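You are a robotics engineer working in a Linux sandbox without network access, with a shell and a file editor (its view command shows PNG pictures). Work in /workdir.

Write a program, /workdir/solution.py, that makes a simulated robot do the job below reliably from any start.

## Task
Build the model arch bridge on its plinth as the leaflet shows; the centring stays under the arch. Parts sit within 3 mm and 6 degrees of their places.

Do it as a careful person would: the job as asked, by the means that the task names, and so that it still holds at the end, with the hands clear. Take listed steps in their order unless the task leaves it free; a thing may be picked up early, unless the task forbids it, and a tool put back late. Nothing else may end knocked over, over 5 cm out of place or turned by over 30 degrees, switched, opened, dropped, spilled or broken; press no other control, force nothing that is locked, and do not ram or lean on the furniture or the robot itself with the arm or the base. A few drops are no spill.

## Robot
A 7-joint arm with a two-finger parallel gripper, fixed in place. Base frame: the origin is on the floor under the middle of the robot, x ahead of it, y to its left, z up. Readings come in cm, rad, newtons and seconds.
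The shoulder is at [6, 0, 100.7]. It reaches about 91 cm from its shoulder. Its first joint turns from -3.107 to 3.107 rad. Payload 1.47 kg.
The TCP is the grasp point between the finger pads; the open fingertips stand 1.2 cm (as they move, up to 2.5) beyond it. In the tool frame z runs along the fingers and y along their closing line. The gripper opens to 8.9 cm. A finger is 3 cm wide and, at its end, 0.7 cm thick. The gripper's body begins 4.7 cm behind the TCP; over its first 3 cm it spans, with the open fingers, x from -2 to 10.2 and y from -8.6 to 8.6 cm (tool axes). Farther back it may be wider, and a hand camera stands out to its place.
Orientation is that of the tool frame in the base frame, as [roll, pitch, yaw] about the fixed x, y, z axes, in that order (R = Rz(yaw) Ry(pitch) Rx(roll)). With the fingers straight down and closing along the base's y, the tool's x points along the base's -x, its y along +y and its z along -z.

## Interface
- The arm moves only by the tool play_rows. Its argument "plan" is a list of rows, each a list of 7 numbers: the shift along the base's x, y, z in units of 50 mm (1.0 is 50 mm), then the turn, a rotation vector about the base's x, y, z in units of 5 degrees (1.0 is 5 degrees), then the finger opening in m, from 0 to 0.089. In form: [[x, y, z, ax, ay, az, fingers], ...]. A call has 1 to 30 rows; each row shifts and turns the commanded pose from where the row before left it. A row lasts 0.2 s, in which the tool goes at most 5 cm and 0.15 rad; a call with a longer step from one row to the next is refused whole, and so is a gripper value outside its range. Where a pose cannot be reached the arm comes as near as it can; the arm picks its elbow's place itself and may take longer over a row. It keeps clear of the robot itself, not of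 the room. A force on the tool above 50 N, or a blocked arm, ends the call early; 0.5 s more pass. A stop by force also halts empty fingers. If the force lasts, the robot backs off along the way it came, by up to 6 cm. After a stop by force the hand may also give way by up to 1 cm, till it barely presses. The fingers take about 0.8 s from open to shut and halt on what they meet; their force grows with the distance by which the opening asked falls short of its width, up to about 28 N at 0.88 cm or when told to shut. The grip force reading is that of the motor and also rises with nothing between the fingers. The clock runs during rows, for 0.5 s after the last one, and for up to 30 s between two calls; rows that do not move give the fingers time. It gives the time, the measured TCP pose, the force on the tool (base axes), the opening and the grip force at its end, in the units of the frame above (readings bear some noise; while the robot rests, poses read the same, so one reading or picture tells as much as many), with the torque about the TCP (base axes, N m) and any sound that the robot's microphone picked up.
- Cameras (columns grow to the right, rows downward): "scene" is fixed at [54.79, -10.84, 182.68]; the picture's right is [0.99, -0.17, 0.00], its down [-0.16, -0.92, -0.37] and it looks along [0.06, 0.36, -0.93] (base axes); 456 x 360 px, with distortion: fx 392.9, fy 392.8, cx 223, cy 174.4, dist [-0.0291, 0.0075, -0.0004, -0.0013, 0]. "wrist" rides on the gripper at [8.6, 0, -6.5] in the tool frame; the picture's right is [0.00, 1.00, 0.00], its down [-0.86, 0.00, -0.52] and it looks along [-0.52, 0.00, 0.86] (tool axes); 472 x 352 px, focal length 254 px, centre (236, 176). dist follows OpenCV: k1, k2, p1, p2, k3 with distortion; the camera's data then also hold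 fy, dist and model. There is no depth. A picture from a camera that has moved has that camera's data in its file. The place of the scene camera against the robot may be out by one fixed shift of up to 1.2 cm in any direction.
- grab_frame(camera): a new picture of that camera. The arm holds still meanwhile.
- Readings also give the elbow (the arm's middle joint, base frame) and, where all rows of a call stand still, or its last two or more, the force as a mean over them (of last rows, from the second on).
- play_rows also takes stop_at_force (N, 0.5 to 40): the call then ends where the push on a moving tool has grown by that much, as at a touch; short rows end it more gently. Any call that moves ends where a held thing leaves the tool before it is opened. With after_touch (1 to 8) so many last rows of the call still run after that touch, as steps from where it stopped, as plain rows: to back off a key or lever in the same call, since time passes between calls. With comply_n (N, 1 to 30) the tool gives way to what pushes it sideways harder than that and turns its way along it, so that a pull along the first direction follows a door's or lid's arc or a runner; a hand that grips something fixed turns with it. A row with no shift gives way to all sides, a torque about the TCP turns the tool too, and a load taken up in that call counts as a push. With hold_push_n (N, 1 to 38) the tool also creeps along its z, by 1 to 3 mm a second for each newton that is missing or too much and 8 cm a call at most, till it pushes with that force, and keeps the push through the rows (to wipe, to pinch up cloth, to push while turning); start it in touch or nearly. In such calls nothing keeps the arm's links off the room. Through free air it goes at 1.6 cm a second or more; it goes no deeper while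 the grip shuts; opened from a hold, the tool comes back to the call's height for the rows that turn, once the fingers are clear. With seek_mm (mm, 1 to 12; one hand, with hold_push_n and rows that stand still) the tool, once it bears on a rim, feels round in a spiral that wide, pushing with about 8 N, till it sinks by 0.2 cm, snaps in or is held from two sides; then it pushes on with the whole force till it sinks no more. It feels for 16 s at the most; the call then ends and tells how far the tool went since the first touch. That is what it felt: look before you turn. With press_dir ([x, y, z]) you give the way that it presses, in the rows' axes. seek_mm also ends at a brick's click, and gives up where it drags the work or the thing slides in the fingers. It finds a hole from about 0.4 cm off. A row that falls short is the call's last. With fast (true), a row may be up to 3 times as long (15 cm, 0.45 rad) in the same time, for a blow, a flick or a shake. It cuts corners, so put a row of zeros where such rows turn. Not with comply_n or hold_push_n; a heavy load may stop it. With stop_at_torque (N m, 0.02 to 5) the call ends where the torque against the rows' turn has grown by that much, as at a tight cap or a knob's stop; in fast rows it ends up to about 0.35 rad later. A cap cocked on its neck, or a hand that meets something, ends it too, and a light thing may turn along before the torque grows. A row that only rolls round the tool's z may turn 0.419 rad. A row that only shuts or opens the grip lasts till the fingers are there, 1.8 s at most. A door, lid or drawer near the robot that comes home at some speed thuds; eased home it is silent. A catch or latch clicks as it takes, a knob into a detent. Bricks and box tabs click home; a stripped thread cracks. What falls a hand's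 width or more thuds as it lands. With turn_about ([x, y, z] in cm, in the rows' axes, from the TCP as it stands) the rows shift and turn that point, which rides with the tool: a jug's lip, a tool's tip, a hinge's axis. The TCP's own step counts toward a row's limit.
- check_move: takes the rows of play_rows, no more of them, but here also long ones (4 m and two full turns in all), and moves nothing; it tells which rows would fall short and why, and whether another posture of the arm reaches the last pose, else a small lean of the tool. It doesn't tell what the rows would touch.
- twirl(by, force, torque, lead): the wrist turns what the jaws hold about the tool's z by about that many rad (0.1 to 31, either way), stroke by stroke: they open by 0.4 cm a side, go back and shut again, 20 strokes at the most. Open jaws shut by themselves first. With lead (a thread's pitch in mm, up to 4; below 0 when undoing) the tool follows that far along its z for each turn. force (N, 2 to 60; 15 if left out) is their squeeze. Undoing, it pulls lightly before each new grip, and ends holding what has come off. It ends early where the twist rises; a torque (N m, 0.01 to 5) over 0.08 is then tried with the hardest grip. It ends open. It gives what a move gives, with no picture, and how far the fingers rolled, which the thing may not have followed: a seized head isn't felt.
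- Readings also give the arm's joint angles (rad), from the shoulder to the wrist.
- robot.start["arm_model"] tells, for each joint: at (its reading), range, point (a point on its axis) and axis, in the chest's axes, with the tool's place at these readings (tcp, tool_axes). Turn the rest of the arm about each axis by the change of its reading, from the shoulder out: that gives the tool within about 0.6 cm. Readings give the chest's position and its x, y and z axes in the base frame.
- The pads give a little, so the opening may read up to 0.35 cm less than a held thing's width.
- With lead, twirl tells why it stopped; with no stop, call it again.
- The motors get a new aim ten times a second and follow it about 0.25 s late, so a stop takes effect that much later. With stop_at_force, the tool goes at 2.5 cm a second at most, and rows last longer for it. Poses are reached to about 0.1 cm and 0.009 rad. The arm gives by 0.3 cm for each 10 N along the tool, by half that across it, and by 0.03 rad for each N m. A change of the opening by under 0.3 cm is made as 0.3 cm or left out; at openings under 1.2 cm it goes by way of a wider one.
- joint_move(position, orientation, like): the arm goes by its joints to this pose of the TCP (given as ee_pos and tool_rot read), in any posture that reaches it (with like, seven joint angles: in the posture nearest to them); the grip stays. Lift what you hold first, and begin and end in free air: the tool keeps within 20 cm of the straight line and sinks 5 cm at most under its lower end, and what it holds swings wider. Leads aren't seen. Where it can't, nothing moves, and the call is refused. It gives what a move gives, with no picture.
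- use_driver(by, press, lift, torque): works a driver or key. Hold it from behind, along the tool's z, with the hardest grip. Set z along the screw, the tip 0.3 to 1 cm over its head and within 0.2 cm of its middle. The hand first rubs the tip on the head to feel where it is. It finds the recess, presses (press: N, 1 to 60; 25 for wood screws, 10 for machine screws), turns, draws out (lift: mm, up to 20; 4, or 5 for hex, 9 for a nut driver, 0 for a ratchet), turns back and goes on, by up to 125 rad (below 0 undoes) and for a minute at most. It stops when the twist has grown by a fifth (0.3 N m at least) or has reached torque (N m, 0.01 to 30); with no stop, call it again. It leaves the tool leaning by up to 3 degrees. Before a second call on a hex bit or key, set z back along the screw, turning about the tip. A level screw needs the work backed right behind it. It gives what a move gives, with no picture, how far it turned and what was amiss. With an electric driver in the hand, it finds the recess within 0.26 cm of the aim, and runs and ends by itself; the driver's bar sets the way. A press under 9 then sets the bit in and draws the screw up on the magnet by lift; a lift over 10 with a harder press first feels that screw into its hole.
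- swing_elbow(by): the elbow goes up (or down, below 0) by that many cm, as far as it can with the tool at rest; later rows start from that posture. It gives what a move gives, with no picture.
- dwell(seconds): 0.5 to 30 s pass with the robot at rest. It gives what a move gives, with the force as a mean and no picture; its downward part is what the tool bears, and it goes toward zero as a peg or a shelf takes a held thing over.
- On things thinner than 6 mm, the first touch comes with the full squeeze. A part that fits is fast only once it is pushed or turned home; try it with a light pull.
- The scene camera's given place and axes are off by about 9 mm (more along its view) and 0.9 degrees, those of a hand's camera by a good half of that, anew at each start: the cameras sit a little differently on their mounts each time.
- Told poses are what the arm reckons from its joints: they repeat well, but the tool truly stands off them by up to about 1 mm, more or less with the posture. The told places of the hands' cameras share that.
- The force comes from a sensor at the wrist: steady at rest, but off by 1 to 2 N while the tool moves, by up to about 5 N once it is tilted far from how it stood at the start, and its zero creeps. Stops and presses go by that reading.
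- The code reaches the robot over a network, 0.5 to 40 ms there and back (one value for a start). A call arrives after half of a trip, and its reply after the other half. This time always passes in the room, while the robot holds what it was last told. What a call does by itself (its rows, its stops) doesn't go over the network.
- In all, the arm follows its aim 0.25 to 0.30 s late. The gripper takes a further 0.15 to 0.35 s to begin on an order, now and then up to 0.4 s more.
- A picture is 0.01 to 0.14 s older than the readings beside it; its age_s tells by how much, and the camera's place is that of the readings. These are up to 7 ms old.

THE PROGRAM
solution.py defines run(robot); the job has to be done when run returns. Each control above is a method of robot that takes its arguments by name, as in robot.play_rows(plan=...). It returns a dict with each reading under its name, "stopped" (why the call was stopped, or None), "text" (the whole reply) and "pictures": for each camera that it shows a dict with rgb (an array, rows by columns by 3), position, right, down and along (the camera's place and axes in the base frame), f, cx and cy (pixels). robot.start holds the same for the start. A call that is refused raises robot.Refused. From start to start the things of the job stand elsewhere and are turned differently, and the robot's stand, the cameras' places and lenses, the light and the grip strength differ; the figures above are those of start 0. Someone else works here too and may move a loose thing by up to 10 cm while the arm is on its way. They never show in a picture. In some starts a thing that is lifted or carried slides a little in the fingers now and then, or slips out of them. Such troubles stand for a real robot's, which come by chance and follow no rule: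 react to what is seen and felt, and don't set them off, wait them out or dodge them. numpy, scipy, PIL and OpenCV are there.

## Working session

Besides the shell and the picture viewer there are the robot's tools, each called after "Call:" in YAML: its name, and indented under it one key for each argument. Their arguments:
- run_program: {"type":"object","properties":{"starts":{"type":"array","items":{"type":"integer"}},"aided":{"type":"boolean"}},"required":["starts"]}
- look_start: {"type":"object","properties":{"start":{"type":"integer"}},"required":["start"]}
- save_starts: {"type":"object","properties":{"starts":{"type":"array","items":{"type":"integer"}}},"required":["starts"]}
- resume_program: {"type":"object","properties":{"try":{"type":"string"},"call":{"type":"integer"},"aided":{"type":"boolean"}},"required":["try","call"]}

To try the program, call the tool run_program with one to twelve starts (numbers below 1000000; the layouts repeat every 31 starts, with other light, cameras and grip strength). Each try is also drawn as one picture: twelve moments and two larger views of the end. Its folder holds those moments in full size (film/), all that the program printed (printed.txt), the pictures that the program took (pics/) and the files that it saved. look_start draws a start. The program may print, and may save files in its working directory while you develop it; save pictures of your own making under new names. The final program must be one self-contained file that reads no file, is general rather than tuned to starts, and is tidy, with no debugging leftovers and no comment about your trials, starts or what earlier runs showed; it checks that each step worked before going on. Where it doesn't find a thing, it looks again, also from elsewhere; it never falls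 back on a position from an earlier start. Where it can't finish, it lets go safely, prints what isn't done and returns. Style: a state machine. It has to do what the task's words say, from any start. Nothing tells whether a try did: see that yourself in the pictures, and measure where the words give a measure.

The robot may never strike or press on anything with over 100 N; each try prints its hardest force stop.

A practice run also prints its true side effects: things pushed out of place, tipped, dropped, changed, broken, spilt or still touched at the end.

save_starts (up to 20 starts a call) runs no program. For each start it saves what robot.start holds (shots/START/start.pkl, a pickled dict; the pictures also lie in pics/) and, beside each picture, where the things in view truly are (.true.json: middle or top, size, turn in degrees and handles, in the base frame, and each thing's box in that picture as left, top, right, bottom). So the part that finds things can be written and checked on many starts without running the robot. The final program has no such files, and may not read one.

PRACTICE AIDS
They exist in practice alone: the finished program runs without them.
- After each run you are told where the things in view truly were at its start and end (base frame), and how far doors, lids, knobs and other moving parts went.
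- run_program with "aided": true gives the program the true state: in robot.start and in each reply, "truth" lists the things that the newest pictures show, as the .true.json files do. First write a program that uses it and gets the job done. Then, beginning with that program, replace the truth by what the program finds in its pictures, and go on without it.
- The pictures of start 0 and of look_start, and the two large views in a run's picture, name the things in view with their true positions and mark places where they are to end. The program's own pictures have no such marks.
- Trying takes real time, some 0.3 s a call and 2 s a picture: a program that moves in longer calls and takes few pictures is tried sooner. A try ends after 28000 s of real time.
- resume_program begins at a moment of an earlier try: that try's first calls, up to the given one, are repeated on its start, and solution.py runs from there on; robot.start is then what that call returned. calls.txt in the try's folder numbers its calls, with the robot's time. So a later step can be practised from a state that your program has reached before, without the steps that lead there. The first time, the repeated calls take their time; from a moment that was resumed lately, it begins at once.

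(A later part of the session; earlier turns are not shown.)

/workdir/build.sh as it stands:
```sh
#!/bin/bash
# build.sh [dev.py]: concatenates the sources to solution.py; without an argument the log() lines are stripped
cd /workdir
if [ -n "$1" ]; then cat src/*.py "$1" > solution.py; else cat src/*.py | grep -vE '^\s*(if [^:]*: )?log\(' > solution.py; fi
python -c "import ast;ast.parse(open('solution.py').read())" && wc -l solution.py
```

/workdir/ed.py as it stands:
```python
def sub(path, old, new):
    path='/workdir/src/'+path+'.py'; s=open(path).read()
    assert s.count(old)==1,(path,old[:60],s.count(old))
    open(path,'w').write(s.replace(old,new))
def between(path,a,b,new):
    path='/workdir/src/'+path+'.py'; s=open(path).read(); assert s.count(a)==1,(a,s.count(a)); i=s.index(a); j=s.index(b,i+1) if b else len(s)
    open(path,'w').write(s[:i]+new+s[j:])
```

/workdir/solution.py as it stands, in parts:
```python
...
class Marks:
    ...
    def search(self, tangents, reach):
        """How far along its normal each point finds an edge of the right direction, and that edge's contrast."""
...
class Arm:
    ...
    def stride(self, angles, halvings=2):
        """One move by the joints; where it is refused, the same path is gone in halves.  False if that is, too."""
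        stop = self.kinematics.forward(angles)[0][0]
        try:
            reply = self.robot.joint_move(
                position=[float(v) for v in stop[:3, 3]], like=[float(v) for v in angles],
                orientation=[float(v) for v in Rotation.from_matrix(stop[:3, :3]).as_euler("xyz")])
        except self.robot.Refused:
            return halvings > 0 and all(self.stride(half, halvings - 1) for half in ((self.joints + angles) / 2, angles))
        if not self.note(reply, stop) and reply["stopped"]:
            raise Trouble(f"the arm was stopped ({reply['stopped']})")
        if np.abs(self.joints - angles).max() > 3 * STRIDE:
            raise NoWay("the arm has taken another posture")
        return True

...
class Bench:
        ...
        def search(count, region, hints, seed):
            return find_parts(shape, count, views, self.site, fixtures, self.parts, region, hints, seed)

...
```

```bash
cd /workdir; python - <<'EOF'
from ed import *
sub('h_arm','''            return halvings > 0 and all(self.stride(half, halvings - 1) for half in ((self.joints + angles) / 2, angles))
''','''            halfway = (self.joints + angles) / 2
            return halvings > 0 and self.stride(halfway, halvings - 1) and self.stride(angles, halvings - 1)
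''')
EOF
./build.sh; awk 'length>120 {print FILENAME": "FNR": "length}' solution.py; python -m pyflakes solution.py 2>&1 | head; rm -rf src_v11; cp -r src src_v11; cp solution.py solution_v11.py
sed -n 470,560p solution.py; cat judge.py; head -3 ends021.txt
```

```text
2121 solution.py
python3.13: No module named pyflakes
    return solids


class Mount:
    """How the hand camera truly sits (a correction to its told pose), how well that is known, and its colour cast."""

    def __init__(self):
        self.correction, self.cast = np.eye(4), 0.0
        self.certainty = np.diag(1 / np.repeat([0.5, 0.015], 3) ** 2)


class View:
    """One picture of the hand camera."""

    def __init__(self, picture, opening, mount):
        axes = np.array([picture["right"], picture["down"], picture["along"]], float).T
        self.told, self.mount = pose(picture["position"], turn(turn_vector(axes))), mount
        self.tool = self.told @ inverse(CAMERA)
        self.slack = np.zeros(6)
        self.focal, self.centre = picture["f"], np.array([picture["cx"] - 0.5, picture["cy"] - 0.5])
        self.colour = cv2.GaussianBlur(np.asarray(picture["rgb"], np.float32), (0, 0), 0.7)
        self.size = np.array(self.colour.shape[1::-1])
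        self.slope_x, self.slope_y = cv2.Scharr(self.colour, -1, 1, 0) / 32, cv2.Scharr(self.colour, -1, 0, 1) / 32
        self.red_to_green = np.log((self.colour[..., 0] + 8) / (self.colour[..., 1] + 8))
        self.fingers = Thing(plain("fingers", *finger_solids(opening)), self.tool)

    def edge_distances(self):
        """How far each pixel lies from an edge of each of eight directions, and lastly from any strong edge."""
        gx, gy = self.slope_x @ HUE_FIRST, self.slope_y @ HUE_FIRST
        xx, xy, yy = (cv2.GaussianBlur(np.sum(a * b, 2), (0, 0), 0.8) for a, b in ((gx, gx), (gx, gy), (gy, gy)))
        angle, strength = np.arctan2(2 * xy, xx - yy) / 2, np.sqrt(np.hypot(xx - yy, 2 * xy))
        slopes = [(20 * strength * part).astype(np.int16) for part in (np.cos(angle), np.sin(angle))]
        maps = np.full((8,) + angle.shape, 99, np.float32)
        for least, handicap in ((3, 2.0), (7, 0.0)):
            edges = cv2.Canny(*slopes, 20 * least, 30 * least, L2gradient=True) > 0
            for k in range(8):
                along = edges & (np.abs(np.cos(angle - k * np.pi / 8)) < 0.3)
                maps[k] = np.minimum(maps[k], cv2.distanceTransform(np.uint8(~along), cv2.DIST_L2, 3) + handicap)
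        return np.concatenate([maps, [cv2.distanceTransform(np.uint8(~edges), cv2.DIST_L2, 3)]])

    def uncovered(self, things):
        """A mask of the pixels that neither the fingers nor the things cover."""
        mask = np.zeros(self.colour.shape[:2], np.uint8)
        mask[3:-3, 3:-3] = 1
        for thing in [self.fingers] + list(things):
            for solid in thing.shape.solids:
                outline = cv2.convexHull(self.project(apply(thing.at, solid.corners))[0].round().astype(np.int32))
                cv2.fillConvexPoly(mask, outline, 0)
        return cv2.erode(mask, np.ones((5, 5), np.uint8))

    @property
    def redness(self):
        return self.red_to_green - self.mount.cast

    def redness_at(self, points, others=()):
        """The redness of those of the points that show."""
        columns, rows = self.project(points[self.shows(points, others)])[0].round().astype(int).T
        return self.redness[rows, columns]

    @property
    def camera(self):
        return nudged(self.told @ self.mount.correction, self.slack)

    @property
    def hand(self):
        """The tool's pose as the things in the picture place it."""
        return self.camera @ inverse(CAMERA @ self.mount.correction)

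    def project(self, points):
        """Pixels and depths."""
        local = apply(inverse(self.camera), points)
        return local[..., :2] / np.maximum(local[..., 2:], 0.5) * self.focal + self.centre, local[..., 2]

    def shows(self, points, others=(), redness=None):
        """Whether the points lie in the picture, hidden neither by the fingers nor by the other things.

        Points of the given colour also show where they border on a part of another colour.
        """
        pixels, depths = self.project(points)
        eye = self.camera[:3, 3]
        shown = (depths > 3) & np.all((pixels > 4) & (pixels < self.size - 5), axis=-1)
        shown[shown] = ~self.fingers.hides(eye, points[shown], 0.15)
        for other in others:
            seam = redness is not None and other.shape in KIT and other.shape.redness != redness
            shown[shown] = ~other.hides(eye, points[shown], -0.12 if seam else 0.05)
        return shown

    @staticmethod
    def read(image, pixels):
        flat = pixels.reshape(len(pixels), -1, 2).astype(np.float32)
# end states typed from the replies: plinth xy yaw | piers | centring | stones | keystone | roadway
import numpy as np,sys,re
def judge(line):
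    name,rest=line.split(':'); v=[np.array([float(x) for x in p.split()]) for p in rest.split('|')]
    pl=v[0]; a=np.radians(pl[2]); R=np.array([[np.cos(a),np.sin(a),0],[-np.sin(a),np.cos(a),0],[0,0,1]])
    want=np.array([(s*x,0,z) for x,z in((10,88.0),(0,85.9),(6.48,87.53),(3.56,89.65),(0,90.6),(0,93.4)) for s in(-1,1)])
    P=np.concatenate(v[1:]).reshape(-1,3); L=(P-[pl[0],pl[1],0])@R.T
    e=np.linalg.norm(L[:,None]-want,axis=2); print(name,len(P),'parts, distinct places',len(set(e.argmin(1))),'worst mm',round(10*e.min(1).max(),1))
for l in open(sys.argv[1]):
    if l.strip(): judge(l)
500001: 61.1 25.0 -45 | 68.2 17.9 88.0 54.0 32.1 88.0 61.1 25.1 85.9 56.5 29.6 87.6 58.6 27.5 89.7 63.6 22.5 89.6 65.7 20.5 87.5 61.1 25.1 90.6 61.2 24.9 93.4
500002: 54.1 25.1 -45 | 61.2 18.0 88.0 47.0 32.2 88.0 54.2 25.1 85.9 58.7 20.5 87.6 49.7 29.7 87.5 51.7 27.7 89.6 56.7 22.6 89.7 54.2 25.2 90.6 54.1 25.1 93.4
500003: 54.1 32.1 -45 | 47.0 39.2 88.0 61.2 25.0 88.0 54.1 32.2 85.9 51.6 34.7 89.7 58.7 27.6 87.5 49.6 36.8 87.5 56.6 29.6 89.6 54.1 32.1 90.6 54.1 32.1 93.4
```

Call:
run_program:
  starts: [500031,500032,500033,500034,500035,500036,500037,500038,500039,500040,500041,500042]

```text
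start 500031: the program ran to its end; ended at 858 s after 669 calls; force stops 0; side effects: none; picture: runs/033_start500031/film.png
truly, at the start (base frame, cm): bridge pier middle [68.3, 19.9, 86.8], turned -90.0 degrees; bridge pier middle [68.4, -26.8, 86.8], turned -70.0 degrees; arch centring middle [58.0, 25.1, 84.7], turned -101.0 degrees; arch stone middle [45.5, 28.0, 82.9], turned -17.0 degrees; arch stone middle [50.2, 17.3, 82.9], turned -12.0 degrees; arch stone middle [55.8, -33.9, 82.9], turned 0.0 degrees; arch stone middle [62.1, -35.9, 82.3], turned 178.0 degrees; keystone middle [57.5, -21.2, 83.1], turned -74.0 degrees; roadway middle [48.0, -0.5, 82.4], turned -89.0 degrees; bridge plinth middle [61.0, -0.5, 82.3], turned -90.0 degrees; model board middle [58.0, -0.5, 80.7], turned -90.0 degrees
truly, at the end (base frame, cm): bridge pier middle [60.9, -10.5, 88.0], turned -90.0 degrees; bridge pier middle [60.9, 9.6, 88.0], turned 90.0 degrees; arch centring middle [60.9, -0.5, 85.9], turned -90.0 degrees; arch stone middle [60.9, -6.9, 87.5], turned 90.0 degrees; arch stone middle [61.0, 6.0, 87.5], turned 90.0 degrees; arch stone middle [60.9, 3.1, 89.6], turned 90.0 degrees; arch stone middle [60.9, -4.0, 89.7], turned 90.0 degrees; keystone middle [60.9, -0.4, 90.6], turned -90.0 degrees; roadway middle [60.9, -0.4, 93.4], turned -90.0 degrees; model board middle [58.0, -0.5, 80.7], turned -90.0 degrees; bridge plinth middle [60.9, -0.5, 82.3], turned -90.0 degrees; bridge leaflet middle [83.0, -0.5, 93.3], turned -90.0 degrees
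truly, parts that move: label printer print key slides from 0 (shut) to 3 (open) mm: -0 at the start, -0 to -0 on the way, -0 at the end
The bridge stands.

start 500032: the program ran to its end; ended at 1127 s after 813 calls; force stops 0; side effects: none; picture: runs/033_start500032/film.png
truly, at the start (base frame, cm): bridge pier middle [48.6, 52.8, 86.8], turned -170.0 degrees; bridge pier middle [87.2, 11.9, 86.8], turned -169.0 degrees; arch centring middle [41.2, 42.2, 84.7], turned -51.0 degrees; arch stone middle [31.8, 36.8, 82.9], turned -51.0 degrees; arch stone middle [38.0, 31.7, 82.9], turned -21.0 degrees; arch stone middle [66.8, 1.8, 82.9], turned -42.0 degrees; arch stone middle [87.4, -0.9, 82.2], turned 55.0 degrees; keystone middle [72.5, -1.7, 83.1], turned -161.0 degrees; roadway middle [52.0, 15.9, 82.4], turned -44.0 degrees; model board middle [59.0, 23.0, 80.7], turned -45.0 degrees
truly, at the end (base frame, cm): bridge pier middle [68.2, 17.9, 88.0], turned -45.0 degrees; bridge pier middle [54.0, 32.2, 88.0], turned 135.0 degrees; arch centring middle [61.1, 25.1, 85.9], turned -45.0 degrees; arch stone middle [56.6, 29.7, 87.5], turned -45.0 degrees; arch stone middle [58.6, 27.6, 89.7], turned -45.0 degrees; arch stone middle [63.7, 22.6, 89.6], turned -45.0 degrees; arch stone middle [65.7, 20.5, 87.5], turned 135.0 degrees; keystone middle [61.2, 25.1, 90.6], turned 135.0 degrees; roadway middle [61.1, 25.1, 93.4], turned -45.0 degrees; model board middle [59.0, 23.0, 80.7], turned -45.0 degrees; bridge plinth middle [61.1, 25.0, 82.3], turned -45.0 degrees; bridge leaflet middle [76.7, 40.6, 93.3], turned -45.0 degrees
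truly, parts that move: label printer print key slides from 0 (shut) to 3 (open) mm: -0 at the start, -0 to -0 on the way, -0 at the end
approach: a part is no longer where it was
The bridge stands.

start 500033: the program ran to its end; ended at 841 s after 601 calls; force stops 0; side effects: none; picture: runs/033_start500033/film.png
truly, at the start (base frame, cm): bridge pier middle [41.9, 50.1, 86.8], turned 137.0 degrees; bridge pier middle [85.9, 14.2, 86.1], turned -160.0 degrees; arch centring middle [34.3, 40.0, 84.7], turned -42.0 degrees; arch stone middle [24.7, 36.8, 82.9], turned -51.0 degrees; arch stone middle [32.7, 29.6, 82.9], turned -62.0 degrees; arch stone middle [67.7, 10.7, 82.9], turned -152.0 degrees; arch stone middle [70.6, -0.5, 82.9], turned 171.0 degrees; keystone middle [78.6, 3.6, 83.1], turned 130.0 degrees; roadway middle [44.9, 15.9, 82.4], turned -44.0 degrees; loan card middle [37.5, 65.8, 80.1], turned -135.0 degrees
truly, at the end (base frame, cm): bridge pier middle [61.3, 18.1, 88.0], turned -45.0 degrees; bridge pier middle [47.1, 32.2, 88.0], turned 135.0 degrees; arch centring middle [54.2, 25.1, 85.9], turned -45.0 degrees; arch stone middle [49.7, 29.8, 87.5], turned 135.0 degrees; arch stone middle [58.8, 20.6, 87.5], turned -45.0 degrees; arch stone middle [51.8, 27.7, 89.7], turned 135.0 degrees; arch stone middle [56.7, 22.6, 89.6], turned 135.0 degrees; keystone middle [54.3, 25.1, 90.6], turned 135.0 degrees; roadway middle [54.3, 25.2, 93.4], turned -45.0 degrees; model board middle [52.0, 23.0, 80.7], turned -45.0 degrees; bridge plinth middle [54.2, 25.1, 82.3], turned -45.0 degrees; bridge leaflet middle [69.6, 40.6, 93.3], turned -45.0 degrees
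truly, parts that move: label printer print key slides from 0 (shut) to 3 (open) mm: -0 at the start, -0 to -0 on the way, -0 at the end
The bridge stands.

start 500034: the program ran to its end; ended at 831 s after 613 calls; force stops 0; side effects: none; picture: runs/033_start500034/film.png
truly, at the start (base frame, cm): bridge pier middle [42.1, 52.5, 86.8], turned 119.0 degrees; bridge pier middle [80.3, 14.1, 86.8], turned -98.0 degrees; arch centring middle [32.8, 48.5, 84.7], turned -28.0 degrees; arch stone middle [24.7, 43.8, 82.9], turned -51.0 degrees; arch stone middle [30.8, 37.8, 82.9], turned -48.0 degrees; arch stone middle [59.8, 8.8, 82.9], turned -42.0 degrees; arch stone middle [63.8, 2.0, 82.9], turned 101.0 degrees; keystone middle [65.5, 15.3, 83.1], turned 43.0 degrees; roadway middle [44.9, 23.0, 82.4], turned -44.0 degrees; model board middle [52.0, 30.1, 80.7], turned -45.0 degrees; bridge plinth middle [54.1, 32.2, 82.3], turned -45.0 degrees
truly, at the end (base frame, cm): bridge pier middle [46.9, 39.2, 88.0], turned 135.0 degrees; bridge pier middle [61.1, 25.0, 88.0], turned -45.0 degrees; arch centring middle [54.1, 32.1, 85.9], turned -45.0 degrees; arch stone middle [51.5, 34.7, 89.6], turned -45.0 degrees; arch stone middle [58.6, 27.5, 87.5], turned -46.0 degrees; arch stone middle [49.4, 36.8, 87.6], turned -45.0 degrees; arch stone middle [56.6, 29.6, 89.7], turned 134.0 degrees; keystone middle [54.0, 32.2, 90.6], turned -45.0 degrees; roadway middle [54.0, 32.1, 93.4], turned -45.0 degrees; model board middle [52.0, 30.1, 80.7], turned -45.0 degrees; bridge plinth middle [54.0, 32.1, 82.3], turned -45.0 degrees; bridge leaflet middle [69.6, 47.7, 93.3], turned -45.0 degrees
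truly, parts that move: label printer print key slides from 0 (shut) to 3 (open) mm: -0 at the start, -0 to -0 on the way, -0 at the end
The bridge stands.

start 500035: the program ran to its end; ended at 967 s after 706 calls; force stops 0; side effects: none; picture: runs/033_start500035/film.png
truly, at the start (base frame, cm): bridge pier middle [40.4, 46.1, 86.8], turned -110.0 degrees; bridge pier middle [86.5, 9.4, 86.8], turned -71.0 degrees; arch centring middle [34.6, 38.4, 84.7], turned 142.0 degrees; arch stone middle [29.3, 33.7, 82.9], turned 139.0 degrees; arch stone middle [34.6, 25.1, 82.9], turned -95.0 degrees; arch stone middle [62.8, -4.2, 82.9], turned 62.0 degrees; arch stone middle [77.1, -13.0, 81.8], turned -55.0 degrees; keystone middle [69.6, 3.8, 83.1], turned -15.0 degrees; roadway middle [48.4, 12.4, 82.4], turned -44.0 degrees; model board middle [55.5, 19.4, 80.7], turned -45.0 degrees; bridge plinth middle [57.6, 21.6, 82.3], turned -45.0 degrees
truly, at the end (base frame, cm): bridge pier middle [50.6, 28.7, 88.0], turned 134.0 degrees; bridge pier middle [64.6, 14.4, 88.0], turned -46.0 degrees; arch centring middle [57.6, 21.6, 85.9], turned 134.0 degrees; arch stone middle [62.1, 16.9, 87.5], turned 134.0 degrees; arch stone middle [55.1, 24.1, 89.7], turned -46.0 degrees; arch stone middle [60.1, 19.0, 89.6], turned 134.0 degrees; arch stone middle [53.0, 26.1, 87.5], turned 134.0 degrees; keystone middle [57.6, 21.5, 90.6], turned -46.0 degrees; roadway middle [57.6, 21.5, 93.4], turned -45.0 degrees; model board middle [55.5, 19.4, 80.7], turned -45.0 degrees; bridge plinth middle [57.6, 21.5, 82.3], turned -46.0 degrees; bridge leaflet middle [73.2, 37.1, 93.3], turned -45.0 degrees
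truly, parts that move: label printer print key slides from 0 (shut) to 3 (open) mm: -0 at the start, -0 to -0 on the way, -0 at the end; label printer delete key slides from 0 (shut) to 3 (open) mm: -0 at the start, -0 to -0 on the way, -0 at the end; label printer z key slides from 0 (shut) to 3 (open) mm: -0 at the start, -0 to -0 on the way, -0 at the end; label printer y key slides from 0 (shut) to 3 (open) mm: -0 at the start, -0 to -0 on the way, -0 at the end
approach: a part is no longer where it was
The bridge stands.

start 500036: the program ran to its end; ended at 1158 s after 802 calls; force stops 0; side effects: none; picture: runs/033_start500036/film.png
truly, at the start (base frame, cm): bridge pier middle [44.8, 40.5, 86.8], turned 76.0 degrees; bridge pier middle [91.8, 15.3, 82.2], turned 123.0 degrees; arch centring middle [35.9, 37.0, 84.7], turned 124.0 degrees; arch stone middle [26.2, 30.3, 82.9], turned 24.0 degrees; arch stone middle [32.5, 24.9, 82.9], turned -50.0 degrees; arch stone middle [63.4, 1.7, 82.9], turned 7.0 degrees; arch stone middle [74.9, -10.8, 82.4], turned -95.0 degrees; keystone middle [84.1, -4.4, 81.8], turned -59.0 degrees; roadway middle [48.4, 12.4, 82.4], turned -44.0 degrees; loan card middle [41.0, 62.2, 80.1], turned -135.0 degrees; ink pad middle [34.6, 74.2, 80.8], turned -45.0 degrees
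truly, at the end (base frame, cm): bridge pier middle [64.7, 14.4, 88.0], turned -45.0 degrees; bridge pier middle [50.5, 28.6, 88.0], turned 135.0 degrees; arch centring middle [57.6, 21.6, 85.9], turned 135.0 degrees; arch stone middle [53.0, 26.2, 87.5], turned -45.0 degrees; arch stone middle [62.1, 17.0, 87.5], turned -45.0 degrees; arch stone middle [55.0, 24.1, 89.7], turned -45.0 degrees; arch stone middle [60.2, 19.1, 89.6], turned -45.0 degrees; keystone middle [57.6, 21.6, 90.6], turned 135.0 degrees; roadway middle [57.6, 21.6, 93.4], turned -45.0 degrees; model board middle [55.5, 19.4, 80.7], turned -45.0 degrees; bridge plinth middle [57.6, 21.5, 82.3], turned -45.0 degrees; bridge leaflet middle [73.6, 37.6, 93.3], turned -45.0 degrees
truly, parts that move: label printer print key slides from 0 (shut) to 3 (open) mm: -0 at the start, -0 to -0 on the way, -0 at the end; label printer r key slides from 0 (shut) to 3 (open) mm: -0 at the start, -0 to -0 on the way, -0 at the end
put_aside: no free way for the arm
put_aside: no free way for the arm
put_aside: no free way for the arm
put_aside: no free way for the arm
line_up: the arm was stopped (the held thing left the tool; the commanded pose is now the measured one)
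The bridge stands.

start 500037: the program ran to its end; ended at 837 s after 610 calls; force stops 0; side effects: none; picture: runs/033_start500037/film.png
truly, at the start (base frame, cm): bridge pier middle [40.4, 46.0, 86.8], turned -1.0 degrees; bridge pier middle [84.3, 6.2, 86.8], turned -83.0 degrees; arch centring middle [37.8, 36.4, 84.7], turned -42.0 degrees; arch stone middle [29.7, 33.4, 82.9], turned 154.0 degrees; arch stone middle [34.0, 23.3, 82.9], turned 91.0 degrees; arch stone middle [69.4, 2.3, 82.9], turned -47.0 degrees; arch stone middle [66.8, -10.0, 82.9], turned -117.0 degrees; keystone middle [78.7, -2.9, 83.1], turned 149.0 degrees; roadway middle [48.4, 12.4, 82.4], turned -44.0 degrees; model board middle [55.5, 19.4, 80.7], turned -45.0 degrees; bridge plinth middle [57.6, 21.6, 82.3], turned -45.0 degrees
truly, at the end (base frame, cm): bridge pier middle [50.6, 28.7, 88.0], turned 135.0 degrees; bridge pier middle [64.8, 14.5, 88.0], turned -45.0 degrees; arch centring middle [57.7, 21.7, 85.9], turned -45.0 degrees; arch stone middle [53.1, 26.3, 87.5], turned 135.0 degrees; arch stone middle [62.2, 17.0, 87.5], turned 135.0 degrees; arch stone middle [55.2, 24.2, 89.7], turned -45.0 degrees; arch stone middle [60.2, 19.1, 89.6], turned -45.0 degrees; keystone middle [57.6, 21.7, 90.6], turned 135.0 degrees; roadway middle [57.7, 21.6, 93.4], turned -45.0 degrees; model board middle [55.5, 19.4, 80.7], turned -45.0 degrees; bridge plinth middle [57.7, 21.6, 82.3], turned -45.0 degrees; bridge leaflet middle [73.2, 37.1, 93.3], turned -45.0 degrees
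truly, parts that move: label printer print key slides from 0 (shut) to 3 (open) mm: -0 at the start, -0 to -0 on the way, -0 at the end
The bridge stands.

start 500038: the program ran to its end; ended at 818 s after 616 calls; force stops 0; side effects: none; picture: runs/033_start500038/film.png
truly, at the start (base frame, cm): bridge pier middle [41.2, 55.4, 86.8], turned -35.0 degrees; bridge pier middle [85.8, 9.6, 86.8], turned 31.0 degrees; arch centring middle [37.8, 43.5, 84.7], turned -42.0 degrees; arch stone middle [28.3, 40.3, 82.9], turned -51.0 degrees; arch stone middle [35.9, 31.7, 82.9], turned 56.0 degrees; arch stone middle [77.2, 5.9, 82.9], turned 111.0 degrees; arch stone middle [71.8, -4.9, 82.9], turned -55.0 degrees; keystone middle [70.9, 13.0, 83.1], turned -68.0 degrees; roadway middle [48.4, 19.4, 82.4], turned -44.0 degrees
truly, at the end (base frame, cm): bridge pier middle [50.5, 35.7, 88.0], turned 135.0 degrees; bridge pier middle [64.7, 21.5, 88.0], turned -45.0 degrees; arch centring middle [57.6, 28.7, 85.9], turned -45.0 degrees; arch stone middle [53.0, 33.2, 87.5], turned -45.0 degrees; arch stone middle [55.1, 31.2, 89.6], turned 135.0 degrees; arch stone middle [62.2, 24.1, 87.5], turned 135.0 degrees; arch stone middle [60.2, 26.2, 89.7], turned -45.0 degrees; keystone middle [57.7, 28.7, 90.6], turned -45.0 degrees; roadway middle [57.5, 28.7, 93.4], turned -45.0 degrees; model board middle [55.5, 26.5, 80.7], turned -45.0 degrees; bridge plinth middle [57.6, 28.6, 82.3], turned -45.0 degrees; bridge leaflet middle [73.2, 44.2, 93.3], turned -45.0 degrees
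truly, parts that move: label printer print key slides from 0 (shut) to 3 (open) mm: -0 at the start, -0 to -0 on the way, -0 at the end; label printer z key slides from 0 (shut) to 3 (open) mm: -0 at the start, -0 to -0 on the way, -0 at the end
The bridge stands.

start 500039: the program ran to its end; ended at 876 s after 647 calls; force stops 0; side effects: none; picture: runs/033_start500039/film.png
truly, at the start (base frame, cm): bridge pier middle [43.9, 52.3, 86.8], turned -116.0 degrees; bridge pier middle [74.7, 19.7, 86.8], turned 169.0 degrees; arch centring middle [31.1, 48.1, 84.7], turned 144.0 degrees; arch stone middle [23.8, 40.2, 82.9], turned 59.0 degrees; arch stone middle [29.5, 36.3, 82.9], turned -25.0 degrees; arch stone middle [59.8, 8.8, 82.9], turned -42.0 degrees; arch stone middle [70.8, -5.0, 81.8], turned -101.0 degrees; keystone middle [73.5, 8.9, 83.1], turned -74.0 degrees; roadway middle [44.9, 23.0, 82.4], turned -44.0 degrees; bridge plinth middle [54.1, 32.2, 82.3], turned -45.0 degrees; model board middle [52.0, 30.1, 80.7], turned -45.0 degrees
truly, at the end (base frame, cm): bridge pier middle [47.1, 39.4, 88.0], turned 135.0 degrees; bridge pier middle [61.3, 25.2, 88.0], turned -45.0 degrees; arch centring middle [54.2, 32.3, 85.9], turned 135.0 degrees; arch stone middle [58.8, 27.7, 87.5], turned 135.0 degrees; arch stone middle [56.7, 29.8, 89.6], turned -45.0 degrees; arch stone middle [51.8, 34.9, 89.7], turned -45.0 degrees; arch stone middle [49.6, 36.9, 87.5], turned 135.0 degrees; keystone middle [54.2, 32.3, 90.6], turned -45.0 degrees; roadway middle [54.2, 32.3, 93.4], turned -45.0 degrees; model board middle [52.0, 30.1, 80.7], turned -45.0 degrees; bridge plinth middle [54.2, 32.3, 82.3], turned -45.0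 degrees; bridge leaflet middle [69.6, 47.7, 93.3], turned -45.0 degrees
truly, parts that move: label printer print key slides from 0 (shut) to 3 (open) mm: -0 at the start, -0 to -0 on the way, -0 at the end
approach: a part is no longer where it was
The bridge stands.

start 500040: the program ran to its end; ended at 814 s after 589 calls; force stops 0; side effects: none; picture: runs/033_start500040/film.png
truly, at the start (base frame, cm): bridge pier middle [43.1, 53.2, 86.8], turned -114.0 degrees; bridge pier middle [86.8, 4.4, 86.8], turned 43.0 degrees; arch centring middle [37.8, 36.4, 84.7], turned -42.0 degrees; arch stone middle [29.6, 34.9, 82.9], turned 174.0 degrees; arch stone middle [34.3, 27.2, 82.9], turned -48.0 degrees; arch stone middle [60.3, -3.5, 82.9], turned 72.0 degrees; arch stone middle [66.7, -8.3, 82.9], turned -73.0 degrees; keystone middle [76.0, -3.5, 83.1], turned 131.0 degrees; roadway middle [48.4, 12.4, 82.4], turned -44.0 degrees; model board middle [55.5, 19.4, 80.7], turned -45.0 degrees; bridge plinth middle [57.6, 21.6, 82.3], turned -45.0 degrees
truly, at the end (base frame, cm): bridge pier middle [64.7, 14.5, 88.0], turned -45.0 degrees; bridge pier middle [50.5, 28.6, 88.0], turned 135.0 degrees; arch centring middle [57.6, 21.5, 85.9], turned -45.0 degrees; arch stone middle [55.1, 24.1, 89.7], turned 135.0 degrees; arch stone middle [60.1, 19.1, 89.7], turned -45.0 degrees; arch stone middle [53.1, 26.2, 87.5], turned 135.0 degrees; arch stone middle [62.2, 17.0, 87.5], turned 135.0 degrees; keystone middle [57.7, 21.6, 90.6], turned 135.0 degrees; roadway middle [57.6, 21.7, 93.4], turned -45.0 degrees; model board middle [55.5, 19.4, 80.7], turned -45.0 degrees; bridge plinth middle [57.6, 21.5, 82.3], turned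 -45.0 degrees; bridge leaflet middle [73.2, 37.1, 93.3], turned -45.0 degrees
truly, parts that move: label printer print key slides from 0 (shut) to 3 (open) mm: -0 at the start, -0 to -0 on the way, -0 at the end
The bridge stands.

start 500041: the program ran to its end; ended at 742 s after 498 calls; force stops 0; side effects: none; picture: runs/033_start500041/film.png
truly, at the start (base frame, cm): bridge pier middle [46.3, 41.8, 86.8], turned -8.0 degrees; bridge pier middle [78.9, 7.9, 86.8], turned 124.0 degrees; arch centring middle [37.8, 36.4, 84.7], turned -42.0 degrees; arch stone middle [28.3, 33.2, 82.9], turned -51.0 degrees; arch stone middle [31.7, 27.5, 82.9], turned -137.0 degrees; arch stone middle [78.4, -2.8, 82.9], turned 149.0 degrees; arch stone middle [72.9, -7.6, 82.9], turned -71.0 degrees; keystone middle [67.1, -3.0, 83.1], turned -112.0 degrees; roadway middle [48.4, 12.4, 82.4], turned -44.0 degrees; model board middle [55.5, 19.4, 80.7], turned -45.0 degrees; bridge plinth middle [57.6, 21.6, 82.3], turned -45.0 degrees
truly, at the end (base frame, cm): bridge pier middle [50.6, 28.8, 88.0], turned 135.0 degrees; bridge pier middle [92.2, 11.9, 82.2], turned 43.0 degrees; arch centring middle [37.8, 36.4, 84.7], turned -42.0 degrees; arch stone middle [28.3, 33.2, 82.9], turned -51.0 degrees; arch stone middle [31.7, 27.5, 82.9], turned -137.0 degrees; arch stone middle [78.4, -2.8, 82.9], turned 149.0 degrees; arch stone middle [72.9, -7.6, 82.9], turned -71.0 degrees; keystone middle [67.1, -3.0, 83.1], turned -112.0 degrees; roadway middle [48.4, 12.4, 82.4], turned -44.0 degrees; booklet middle [103.2, 2.8, 80.3], turned -52.0 degrees; booklet middle [103.2, 2.8, 80.1], turned -41.0 degrees; staple strip middle [106.1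, 22.6, 80.3], turned 135.0 degrees; bridge leaflet middle [73.2, 37.1, 93.3], turned -45.0 degrees; bridge plinth middle [57.7, 21.6, 82.3], turned -45.0 degrees; staple strip middle [108.2, 24.7, 80.3], turned 135.0 degrees; model board middle [55.5, 19.4, 80.7], turned -45.0 degrees
line_up: the pier has slipped out
recover: the hand can't be drawn clear
line_up: the arm was stopped (the held thing left the tool; the commanded pose is now the measured one)
approach: a part is no longer where it was
put_aside: the pier has slipped out
choose: no part can be reached
choose: no part can be reached
choose: no part can be reached
choose: no part can be reached
choose: no part can be reached
Not done: right pier, centring, left lower stone, right lower stone, left upper stone, right upper stone, keystone, roadway

start 500042: the program ran to its end; ended at 824 s after 614 calls; force stops 0; side effects: none; picture: runs/033_start500042/film.png
truly, at the start (base frame, cm): bridge pier middle [45.6, 48.2, 86.8], turned 32.0 degrees; bridge pier middle [85.1, 4.5, 86.8], turned 172.0 degrees; arch centring middle [37.8, 36.4, 84.7], turned -42.0 degrees; arch stone middle [31.2, 32.7, 82.9], turned 118.0 degrees; arch stone middle [34.3, 27.2, 82.9], turned -48.0 degrees; arch stone middle [61.2, -0.1, 82.9], turned 113.0 degrees; arch stone middle [76.2, -7.0, 82.9], turned -175.0 degrees; keystone middle [69.9, 1.9, 83.1], turned 148.0 degrees; roadway middle [48.4, 12.4, 82.4], turned -44.0 degrees; loan card middle [41.0, 62.2, 80.1], turned -135.0 degrees; bridge plinth middle [57.6, 21.6, 82.3], turned -45.0 degrees
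truly, at the end (base frame, cm): bridge pier middle [50.5, 28.8, 88.0], turned 135.0 degrees; bridge pier middle [64.6, 14.5, 88.0], turned -45.0 degrees; arch centring middle [57.6, 21.6, 85.9], turned -45.0 degrees; arch stone middle [53.0, 26.2, 87.5], turned -45.0 degrees; arch stone middle [55.1, 24.2, 89.6], turned -45.0 degrees; arch stone middle [60.1, 19.1, 89.7], turned 135.0 degrees; arch stone middle [62.1, 17.0, 87.5], turned 135.0 degrees; keystone middle [57.6, 21.7, 90.6], turned 135.0 degrees; roadway middle [57.6, 21.7, 93.4], turned -45.0 degrees; model board middle [55.5, 19.4, 80.7], turned -45.0 degrees; bridge plinth middle [57.5, 21.6, 82.3], turned -45.0 degrees; bridge leaflet middle [73.2, 37.1, 93.3], turned -45.0 degrees
truly, parts that move: label printer print key slides from 0 (shut) to 3 (open) mm: -0 at the start, -0 to -0 on the way, -0 at the end
The bridge stands.
```

```bash
cd /workdir; cat > ends033.txt <<'EOF'
500031: 60.9 -0.5 -90 | 60.9 -10.5 88.0 60.9 9.6 88.0 60.9 -0.5 85.9 60.9 -6.9 87.5 61.0 6.0 87.5 60.9 3.1 89.6 60.9 -4.0 89.7 60.9 -0.4 90.6 60.9 -0.4 93.4
500032: 61.1 25.0 -45 | 68.2 17.9 88.0 54.0 32.2 88.0 61.1 25.1 85.9 56.6 29.7 87.5 58.6 27.6 89.7 63.7 22.6 89.6 65.7 20.5 87.5 61.2 25.1 90.6 61.1 25.1 93.4
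500033: 54.2 25.1 -45 | 61.3 18.1 88.0 47.1 32.2 88.0 54.2 25.1 85.9 49.7 29.8 87.5 58.8 20.6 87.5 51.8 27.7 89.7 56.7 22.6 89.6 54.3 25.1 90.6 54.3 25.2 93.4
500034: 54.0 32.1 -45 | 46.9 39.2 88.0 61.1 25.0 88.0 54.1 32.1 85.9 51.5 34.7 89.6 58.6 27.5 87.5 49.4 36.8 87.6 56.6 29.6 89.7 54.0 32.2 90.6 54.0 32.1 93.4
500035: 57.6 21.5 -45.6 | 50.6 28.7 88.0 64.6 14.4 88.0 57.6 21.6 85.9 62.1 16.9 87.5 55.1 24.1 89.7 60.1 19.0 89.6 53.0 26.1 87.5 57.6 21.5 90.6 57.6 21.5 93.4
500036: 57.6 21.5 -45 | 64.7 14.4 88.0 50.5 28.6 88.0 57.6 21.6 85.9 53.0 26.2 87.5 62.1 17.0 87.5 55.0 24.1 89.7 60.2 19.1 89.6 57.6 21.6 90.6 57.6 21.6 93.4
500037: 57.7 21.6 -45 | 50.6 28.7 88.0 64.8 14.5 88.0 57.7 21.7 85.9 53.1 26.3 87.5 62.2 17.0 87.5 55.2 24.2 89.7 60.2 19.1 89.6 57.6 21.7 90.6 57.7 21.6 93.4
500038: 57.6 28.6 -45 | 50.5 35.7 88.0 64.7 21.5 88.0 57.6 28.7 85.9 53.0 33.2 87.5 55.1 31.2 89.6 62.2 24.1 87.5 60.2 26.2 89.7 57.7 28.7 90.6 57.5 28.7 93.4
500039: 54.2 32.3 -45 | 47.1 39.4 88.0 61.3 25.2 88.0 54.2 32.3 85.9 58.8 27.7 87.5 56.7 29.8 89.6 51.8 34.9 89.7 49.6 36.9 87.5 54.2 32.3 90.6 54.2 32.3 93.4
500040: 57.6 21.5 -45 | 64.7 14.5 88.0 50.5 28.6 88.0 57.6 21.5 85.9 55.1 24.1 89.7 60.1 19.1 89.7 53.1 26.2 87.5 62.2 17.0 87.5 57.7 21.6 90.6 57.6 21.7 93.4
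500042: 57.5 21.6 -45 | 50.5 28.8 88.0 64.6 14.5 88.0 57.6 21.6 85.9 53.0 26.2 87.5 55.1 24.2 89.6 60.1 19.1 89.7 62.1 17.0 87.5 57.6 21.7 90.6 57.6 21.7 93.4
EOF
python judge.py ends033.txt; cat pics.py; ls runs/033_start500041 runs/033_start500041/pics | head -30; wc -l runs/033_start500041/calls.txt
```

```text
500031 9 parts, distinct places 9 worst mm 1.1
500032 9 parts, distinct places 9 worst mm 1.5
500033 9 parts, distinct places 9 worst mm 1.5
500034 9 parts, distinct places 9 worst mm 1.4
500035 9 parts, distinct places 9 worst mm 1.0
500036 9 parts, distinct places 9 worst mm 1.5
500037 9 parts, distinct places 9 worst mm 1.4
500038 9 parts, distinct places 9 worst mm 1.5
500039 9 parts, distinct places 9 worst mm 1.5
500040 9 parts, distinct places 9 worst mm 2.0
500042 9 parts, distinct places 9 worst mm 1.5
# views from the pictures saved by a run of the final build
from rec import *
import json,os
def pic_of(run,n):
    b=f'/workdir/runs/{run}/pics/{int(n):03d}_wrist'; p=json.load(open(b+'.json')); p['rgb']=cv2.imread(b+'.png')[...,::-1].copy(); return p
def pic_ids(run): return sorted(int(f[:3]) for f in os.listdir(f'/workdir/runs/{run}/pics') if f.endswith('_wrist.png'))
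if __name__=='__main__':
    ims=[]
    for n in sys.argv[2:]:
        im=pic_of(sys.argv[1],n)['rgb'][...,::-1].copy(); cv2.putText(im,n,(5,20),0,.7,(0,255,255),2); ims.append(im)
    sheet(ims,3)
def replay_site(run):
    """Bench with the site and mount found from the run's first pictures."""
    ids=pic_ids(run)[1:]; start=pickle.load(open('/workdir/shots/0/start.pkl','rb'))
    class A:
        kinematics=Kinematics(start); mount=Mount(); held=None; k=0
        def look(s,*a):
            s.last_picture=pic_of(run,ids[s.k]); s.k+=1; return View(s.last_picture,8.9,s.mount)
    b=Bench(A()); sc=json.load(open(f'/workdir/runs/{run}/pics/000_scene.json')); sc['rgb']=cv2.imread(f'/workdir/runs/{run}/pics/000_scene.png')[...,::-1].copy()
    views=b.find_site(sc,-90); views+=[b.arm.look() for _ in range(6)]
    return b,views,ids[12:]
runs/033_start500041:
calls.txt
film
film.png
pics
printed.txt
solution.py

runs/033_start500041/pics:
000_scene.json
000_scene.png
000_wrist.json
000_wrist.png
022_wrist.json
022_wrist.png
031_wrist.json
031_wrist.png
037_wrist.json
037_wrist.png
045_wrist.json
045_wrist.png
065_wrist.json
065_wrist.png
072_wrist.json
072_wrist.png
078_wrist.json
078_wrist.png
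085_wrist.json
085_wrist.png
107_wrist.json
498 runs/033_start500041/calls.txt
```

View /workdir/runs/033_start500041/film.png

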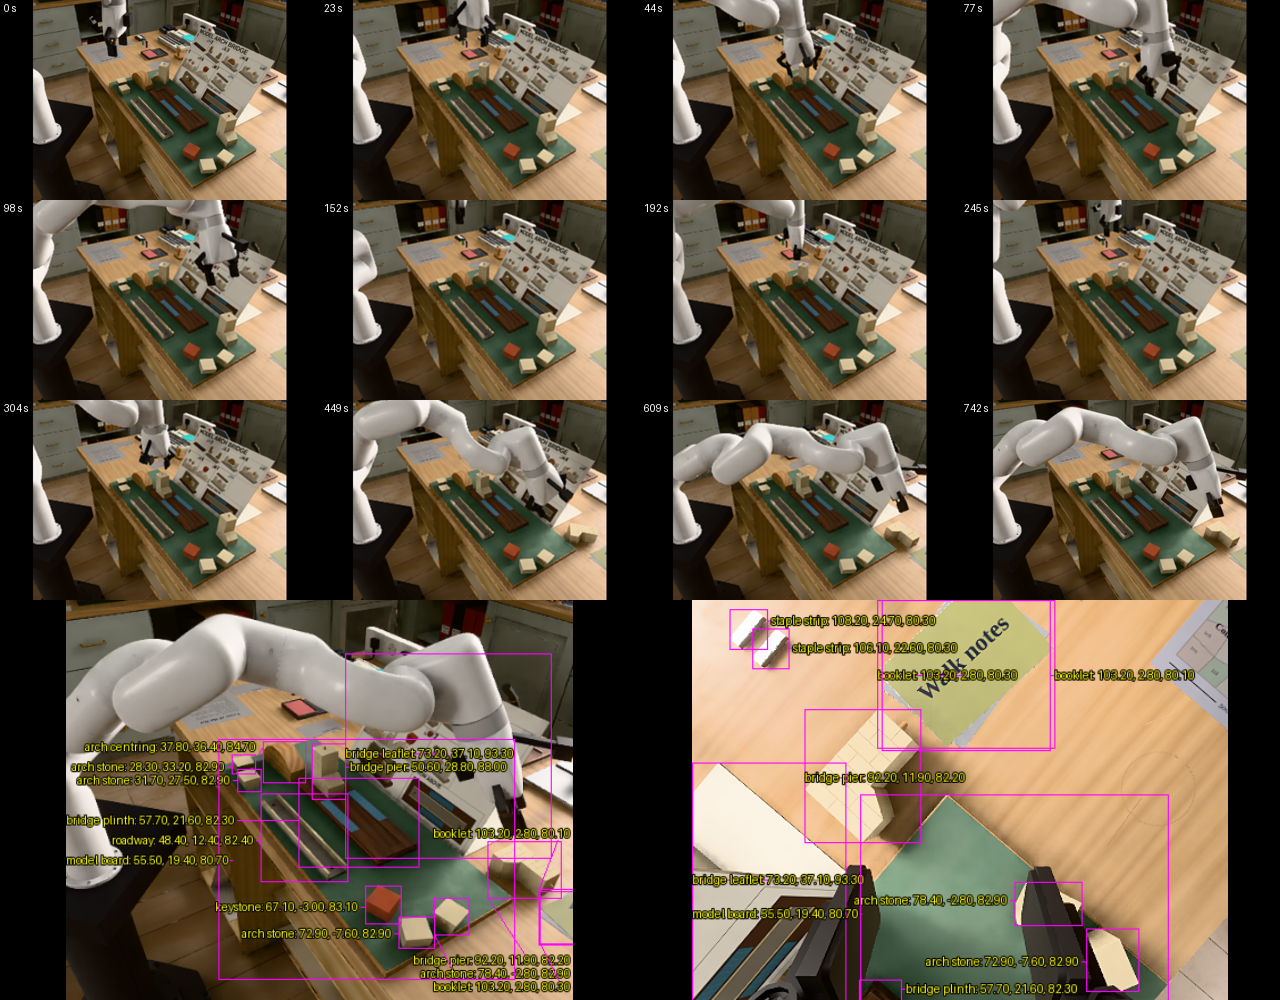

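```bash
cd /workdir; ls runs/033_start500041/pics | grep wrist.png | cut -c1-3 | tr '\n' ' '; echo; grep -nE "left|thud|stop|refus" runs/033_start500041/calls.txt | cut -c1-200 | head -20; sed -n 225,300p runs/033_start500041/calls.txt | cut -c1-110 | awk 'NR%1==0' | head -30
```

```text
000 022 031 037 045 065 072 078 085 107 114 121 129 152 155 161 185 191 194 202 223 229 232 238 255 258 278 282 299 302 308 327 332 335 343 361 373 376 390 398 403 415 434 444 447 452 471 483 488 492 499 507 510 515 518 524 527 532 535 541 544 
225 279.6 s dwell
226 279.6 s grab_frame
227 280.4 s play_rows
228 281.4 s dwell
229 282.7 s play_rows
230 284.0 s play_rows
231 287.1 s play_rows
232 288.0 s play_rows
233 289.4 s play_rows
234 291.9 s play_rows
235 293.6 s play_rows
236 295.4 s play_rows
237 296.7 s play_rows
238 298.2 s play_rows
239 300.9 s play_rows
240 302.1 s joint_move
241 303.1 s joint_move
242 304.2 s joint_move
243 305.2 s dwell
244 305.2 s grab_frame
245 306.3 s joint_move
246 307.3 s joint_move
247 308.3 s dwell
248 308.3 s grab_frame
249 315.1 s play_rows
250 316.1 s joint_move
251 317.2 s joint_move
252 318.2 s joint_move
253 319.2 s joint_move
254 320.3 s joint_move
```

```bash
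cd /workdir; python pics.py 033_start500041 299 302 308 327 332 335 343 361 373 376 390 398 && cp v/rec.png v/a.png; python pics.py 033_start500041 403 415 434 444 447 452 471 483 488 492 499 507; sed -n 254,470p runs/033_start500041/calls.txt | awk '{printf "%s:%s:%s ", $1,$2,substr($4,1,2)}'
```

```text
254:320.3:jo 255:321.3:jo 256:322.3:jo 257:323.4:jo 258:324.4:jo 259:325.6:jo 260:326.6:jo 261:327.8:jo 262:328.9:jo 263:329.9:dw 264:329.9:gr 265:333.3:pl 266:334.3:dw 267:334.3:gr 268:337.8:pl 269:339.3:pl 270:340.8:pl 271:341.8:dw 272:341.8:gr 273:343.4:pl 274:345.1:jo 275:346.1:dw 276:348.2:pl 277:349.4:jo 278:350.4:jo 279:351.4:jo 280:352.5:jo 281:353.5:jo 282:354.5:jo 283:355.6:jo 284:356.6:jo 285:357.6:jo 286:358.6:jo 287:359.7:jo 288:360.7:jo 289:361.7:dw 290:361.7:gr 291:362.9:jo 292:363.9:jo 293:364.9:jo 294:365.9:dw 295:365.9:gr 296:368.0:jo 297:369.0:dw 298:369.0:gr 299:370.1:jo 300:371.9:jo 301:372.9:jo 302:373.9:jo 303:374.9:jo 304:375.9:dw 305:375.9:gr 306:377.1:jo 307:378.2:jo 308:379.2:jo 309:380.2:jo 310:381.3:jo 311:382.3:jo 312:383.4:jo 313:384.4:jo 314:385.5:jo 315:386.6:jo 316:387.7:jo 317:388.7:jo 318:389.9:jo 319:391.0:jo 320:392.0:jo 321:393.1:jo 322:394.1:dw 323:394.1:gr 324:426.0:pl 325:427.0:jo 326:428.0:jo 327:429.0:jo 328:430.1:jo 329:431.1:jo 330:432.2:jo 331:433.3:jo 332:434.4:jo 333:435.4:dw 334:435.4:gr 335:438.9:pl 336:439.9:dw 337:439.9:gr 338:441.1:dw 339:445.2:pl 340:446.4:jo 341:447.4:jo 342:448.4:jo 343:449.3:jo 344:450.2:jo 345:451.3:jo 346:452.3:jo 347:453.3:jo 348:454.3:jo 349:455.3:dw 350:455.3:gr 351:456.5:jo 352:457.5:jo 353:458.6:jo 354:459.6:jo 355:460.6:jo 356:461.7:jo 357:462.7:dw 358:462.7:gr 359:463.9:jo 360:465.0:jo 361:465.9:jo 362:466.9:dw 363:466.9:gr 364:468.1:jo 365:469.2:jo 366:470.4:jo 367:471.4:jo 368:472.4:jo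 369:473.6:jo 370:474.7:jo 371:475.7:jo 372:476.8:jo 373:477.8:dw 374:477.8:gr 375:478.9:jo 376:480.1:jo 377:481.1:jo 378:482.2:jo 379:483.2:jo 380:484.2:jo 381:485.3:jo 382:486.3:jo 383:487.3:jo 384:488.4:jo 385:489.4:jo 386:490.4:jo 387:491.5:jo 388:492.6:jo 389:493.8:jo 390:494.9:jo 391:495.9:jo 392:496.9:dw 393:496.9:gr 394:527.8:pl 395:529.1:jo 396:530.1:jo 397:531.2:jo 398:532.2:jo 399:533.2:jo 400:534.1:jo 401:535.1:dw 402:535.1:gr 403:538.8:pl 404:539.8:dw 405:539.8:gr 406:543.2:pl 407:544.7:pl 408:546.2:pl 409:547.2:dw 410:547.2:gr 411:577.7:pl 412:578.7:dw 413:583.4:pl 414:584.6:jo 415:585.6:jo 416:586.6:jo 417:587.7:jo 418:588.7:jo 419:589.7:jo 420:590.9:jo 421:591.9:jo 422:593.0:jo 423:594.0:jo 424:595.0:jo 425:596.1:jo 426:597.1:jo 427:598.1:dw 428:598.1:gr 429:599.4:jo 430:600.5:jo 431:601.5:jo 432:602.5:jo 433:603.5:jo 434:604.6:jo 435:605.7:jo 436:606.8:jo 437:607.9:jo 438:608.9:dw 439:608.9:gr 440:610.1:jo 441:611.0:jo 442:612.1:jo 443:613.1:dw 444:613.1:gr 445:614.1:jo 446:615.2:jo 447:616.2:dw 448:616.2:gr 449:617.2:jo 450:618.2:jo 451:619.2:jo 452:620.2:jo 453:621.2:jo 454:622.2:dw 455:622.2:gr 456:643.8:dw 457:645.0:jo 458:646.0:jo 459:647.0:jo 460:648.2:jo 461:649.2:dw 462:649.2:gr 463:650.1:jo 464:651.1:dw 465:651.1:gr 466:668.4:dw 467:669.1:pl 468:669.9:jo 469:670.9:dw 470:670.9:gr 
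```

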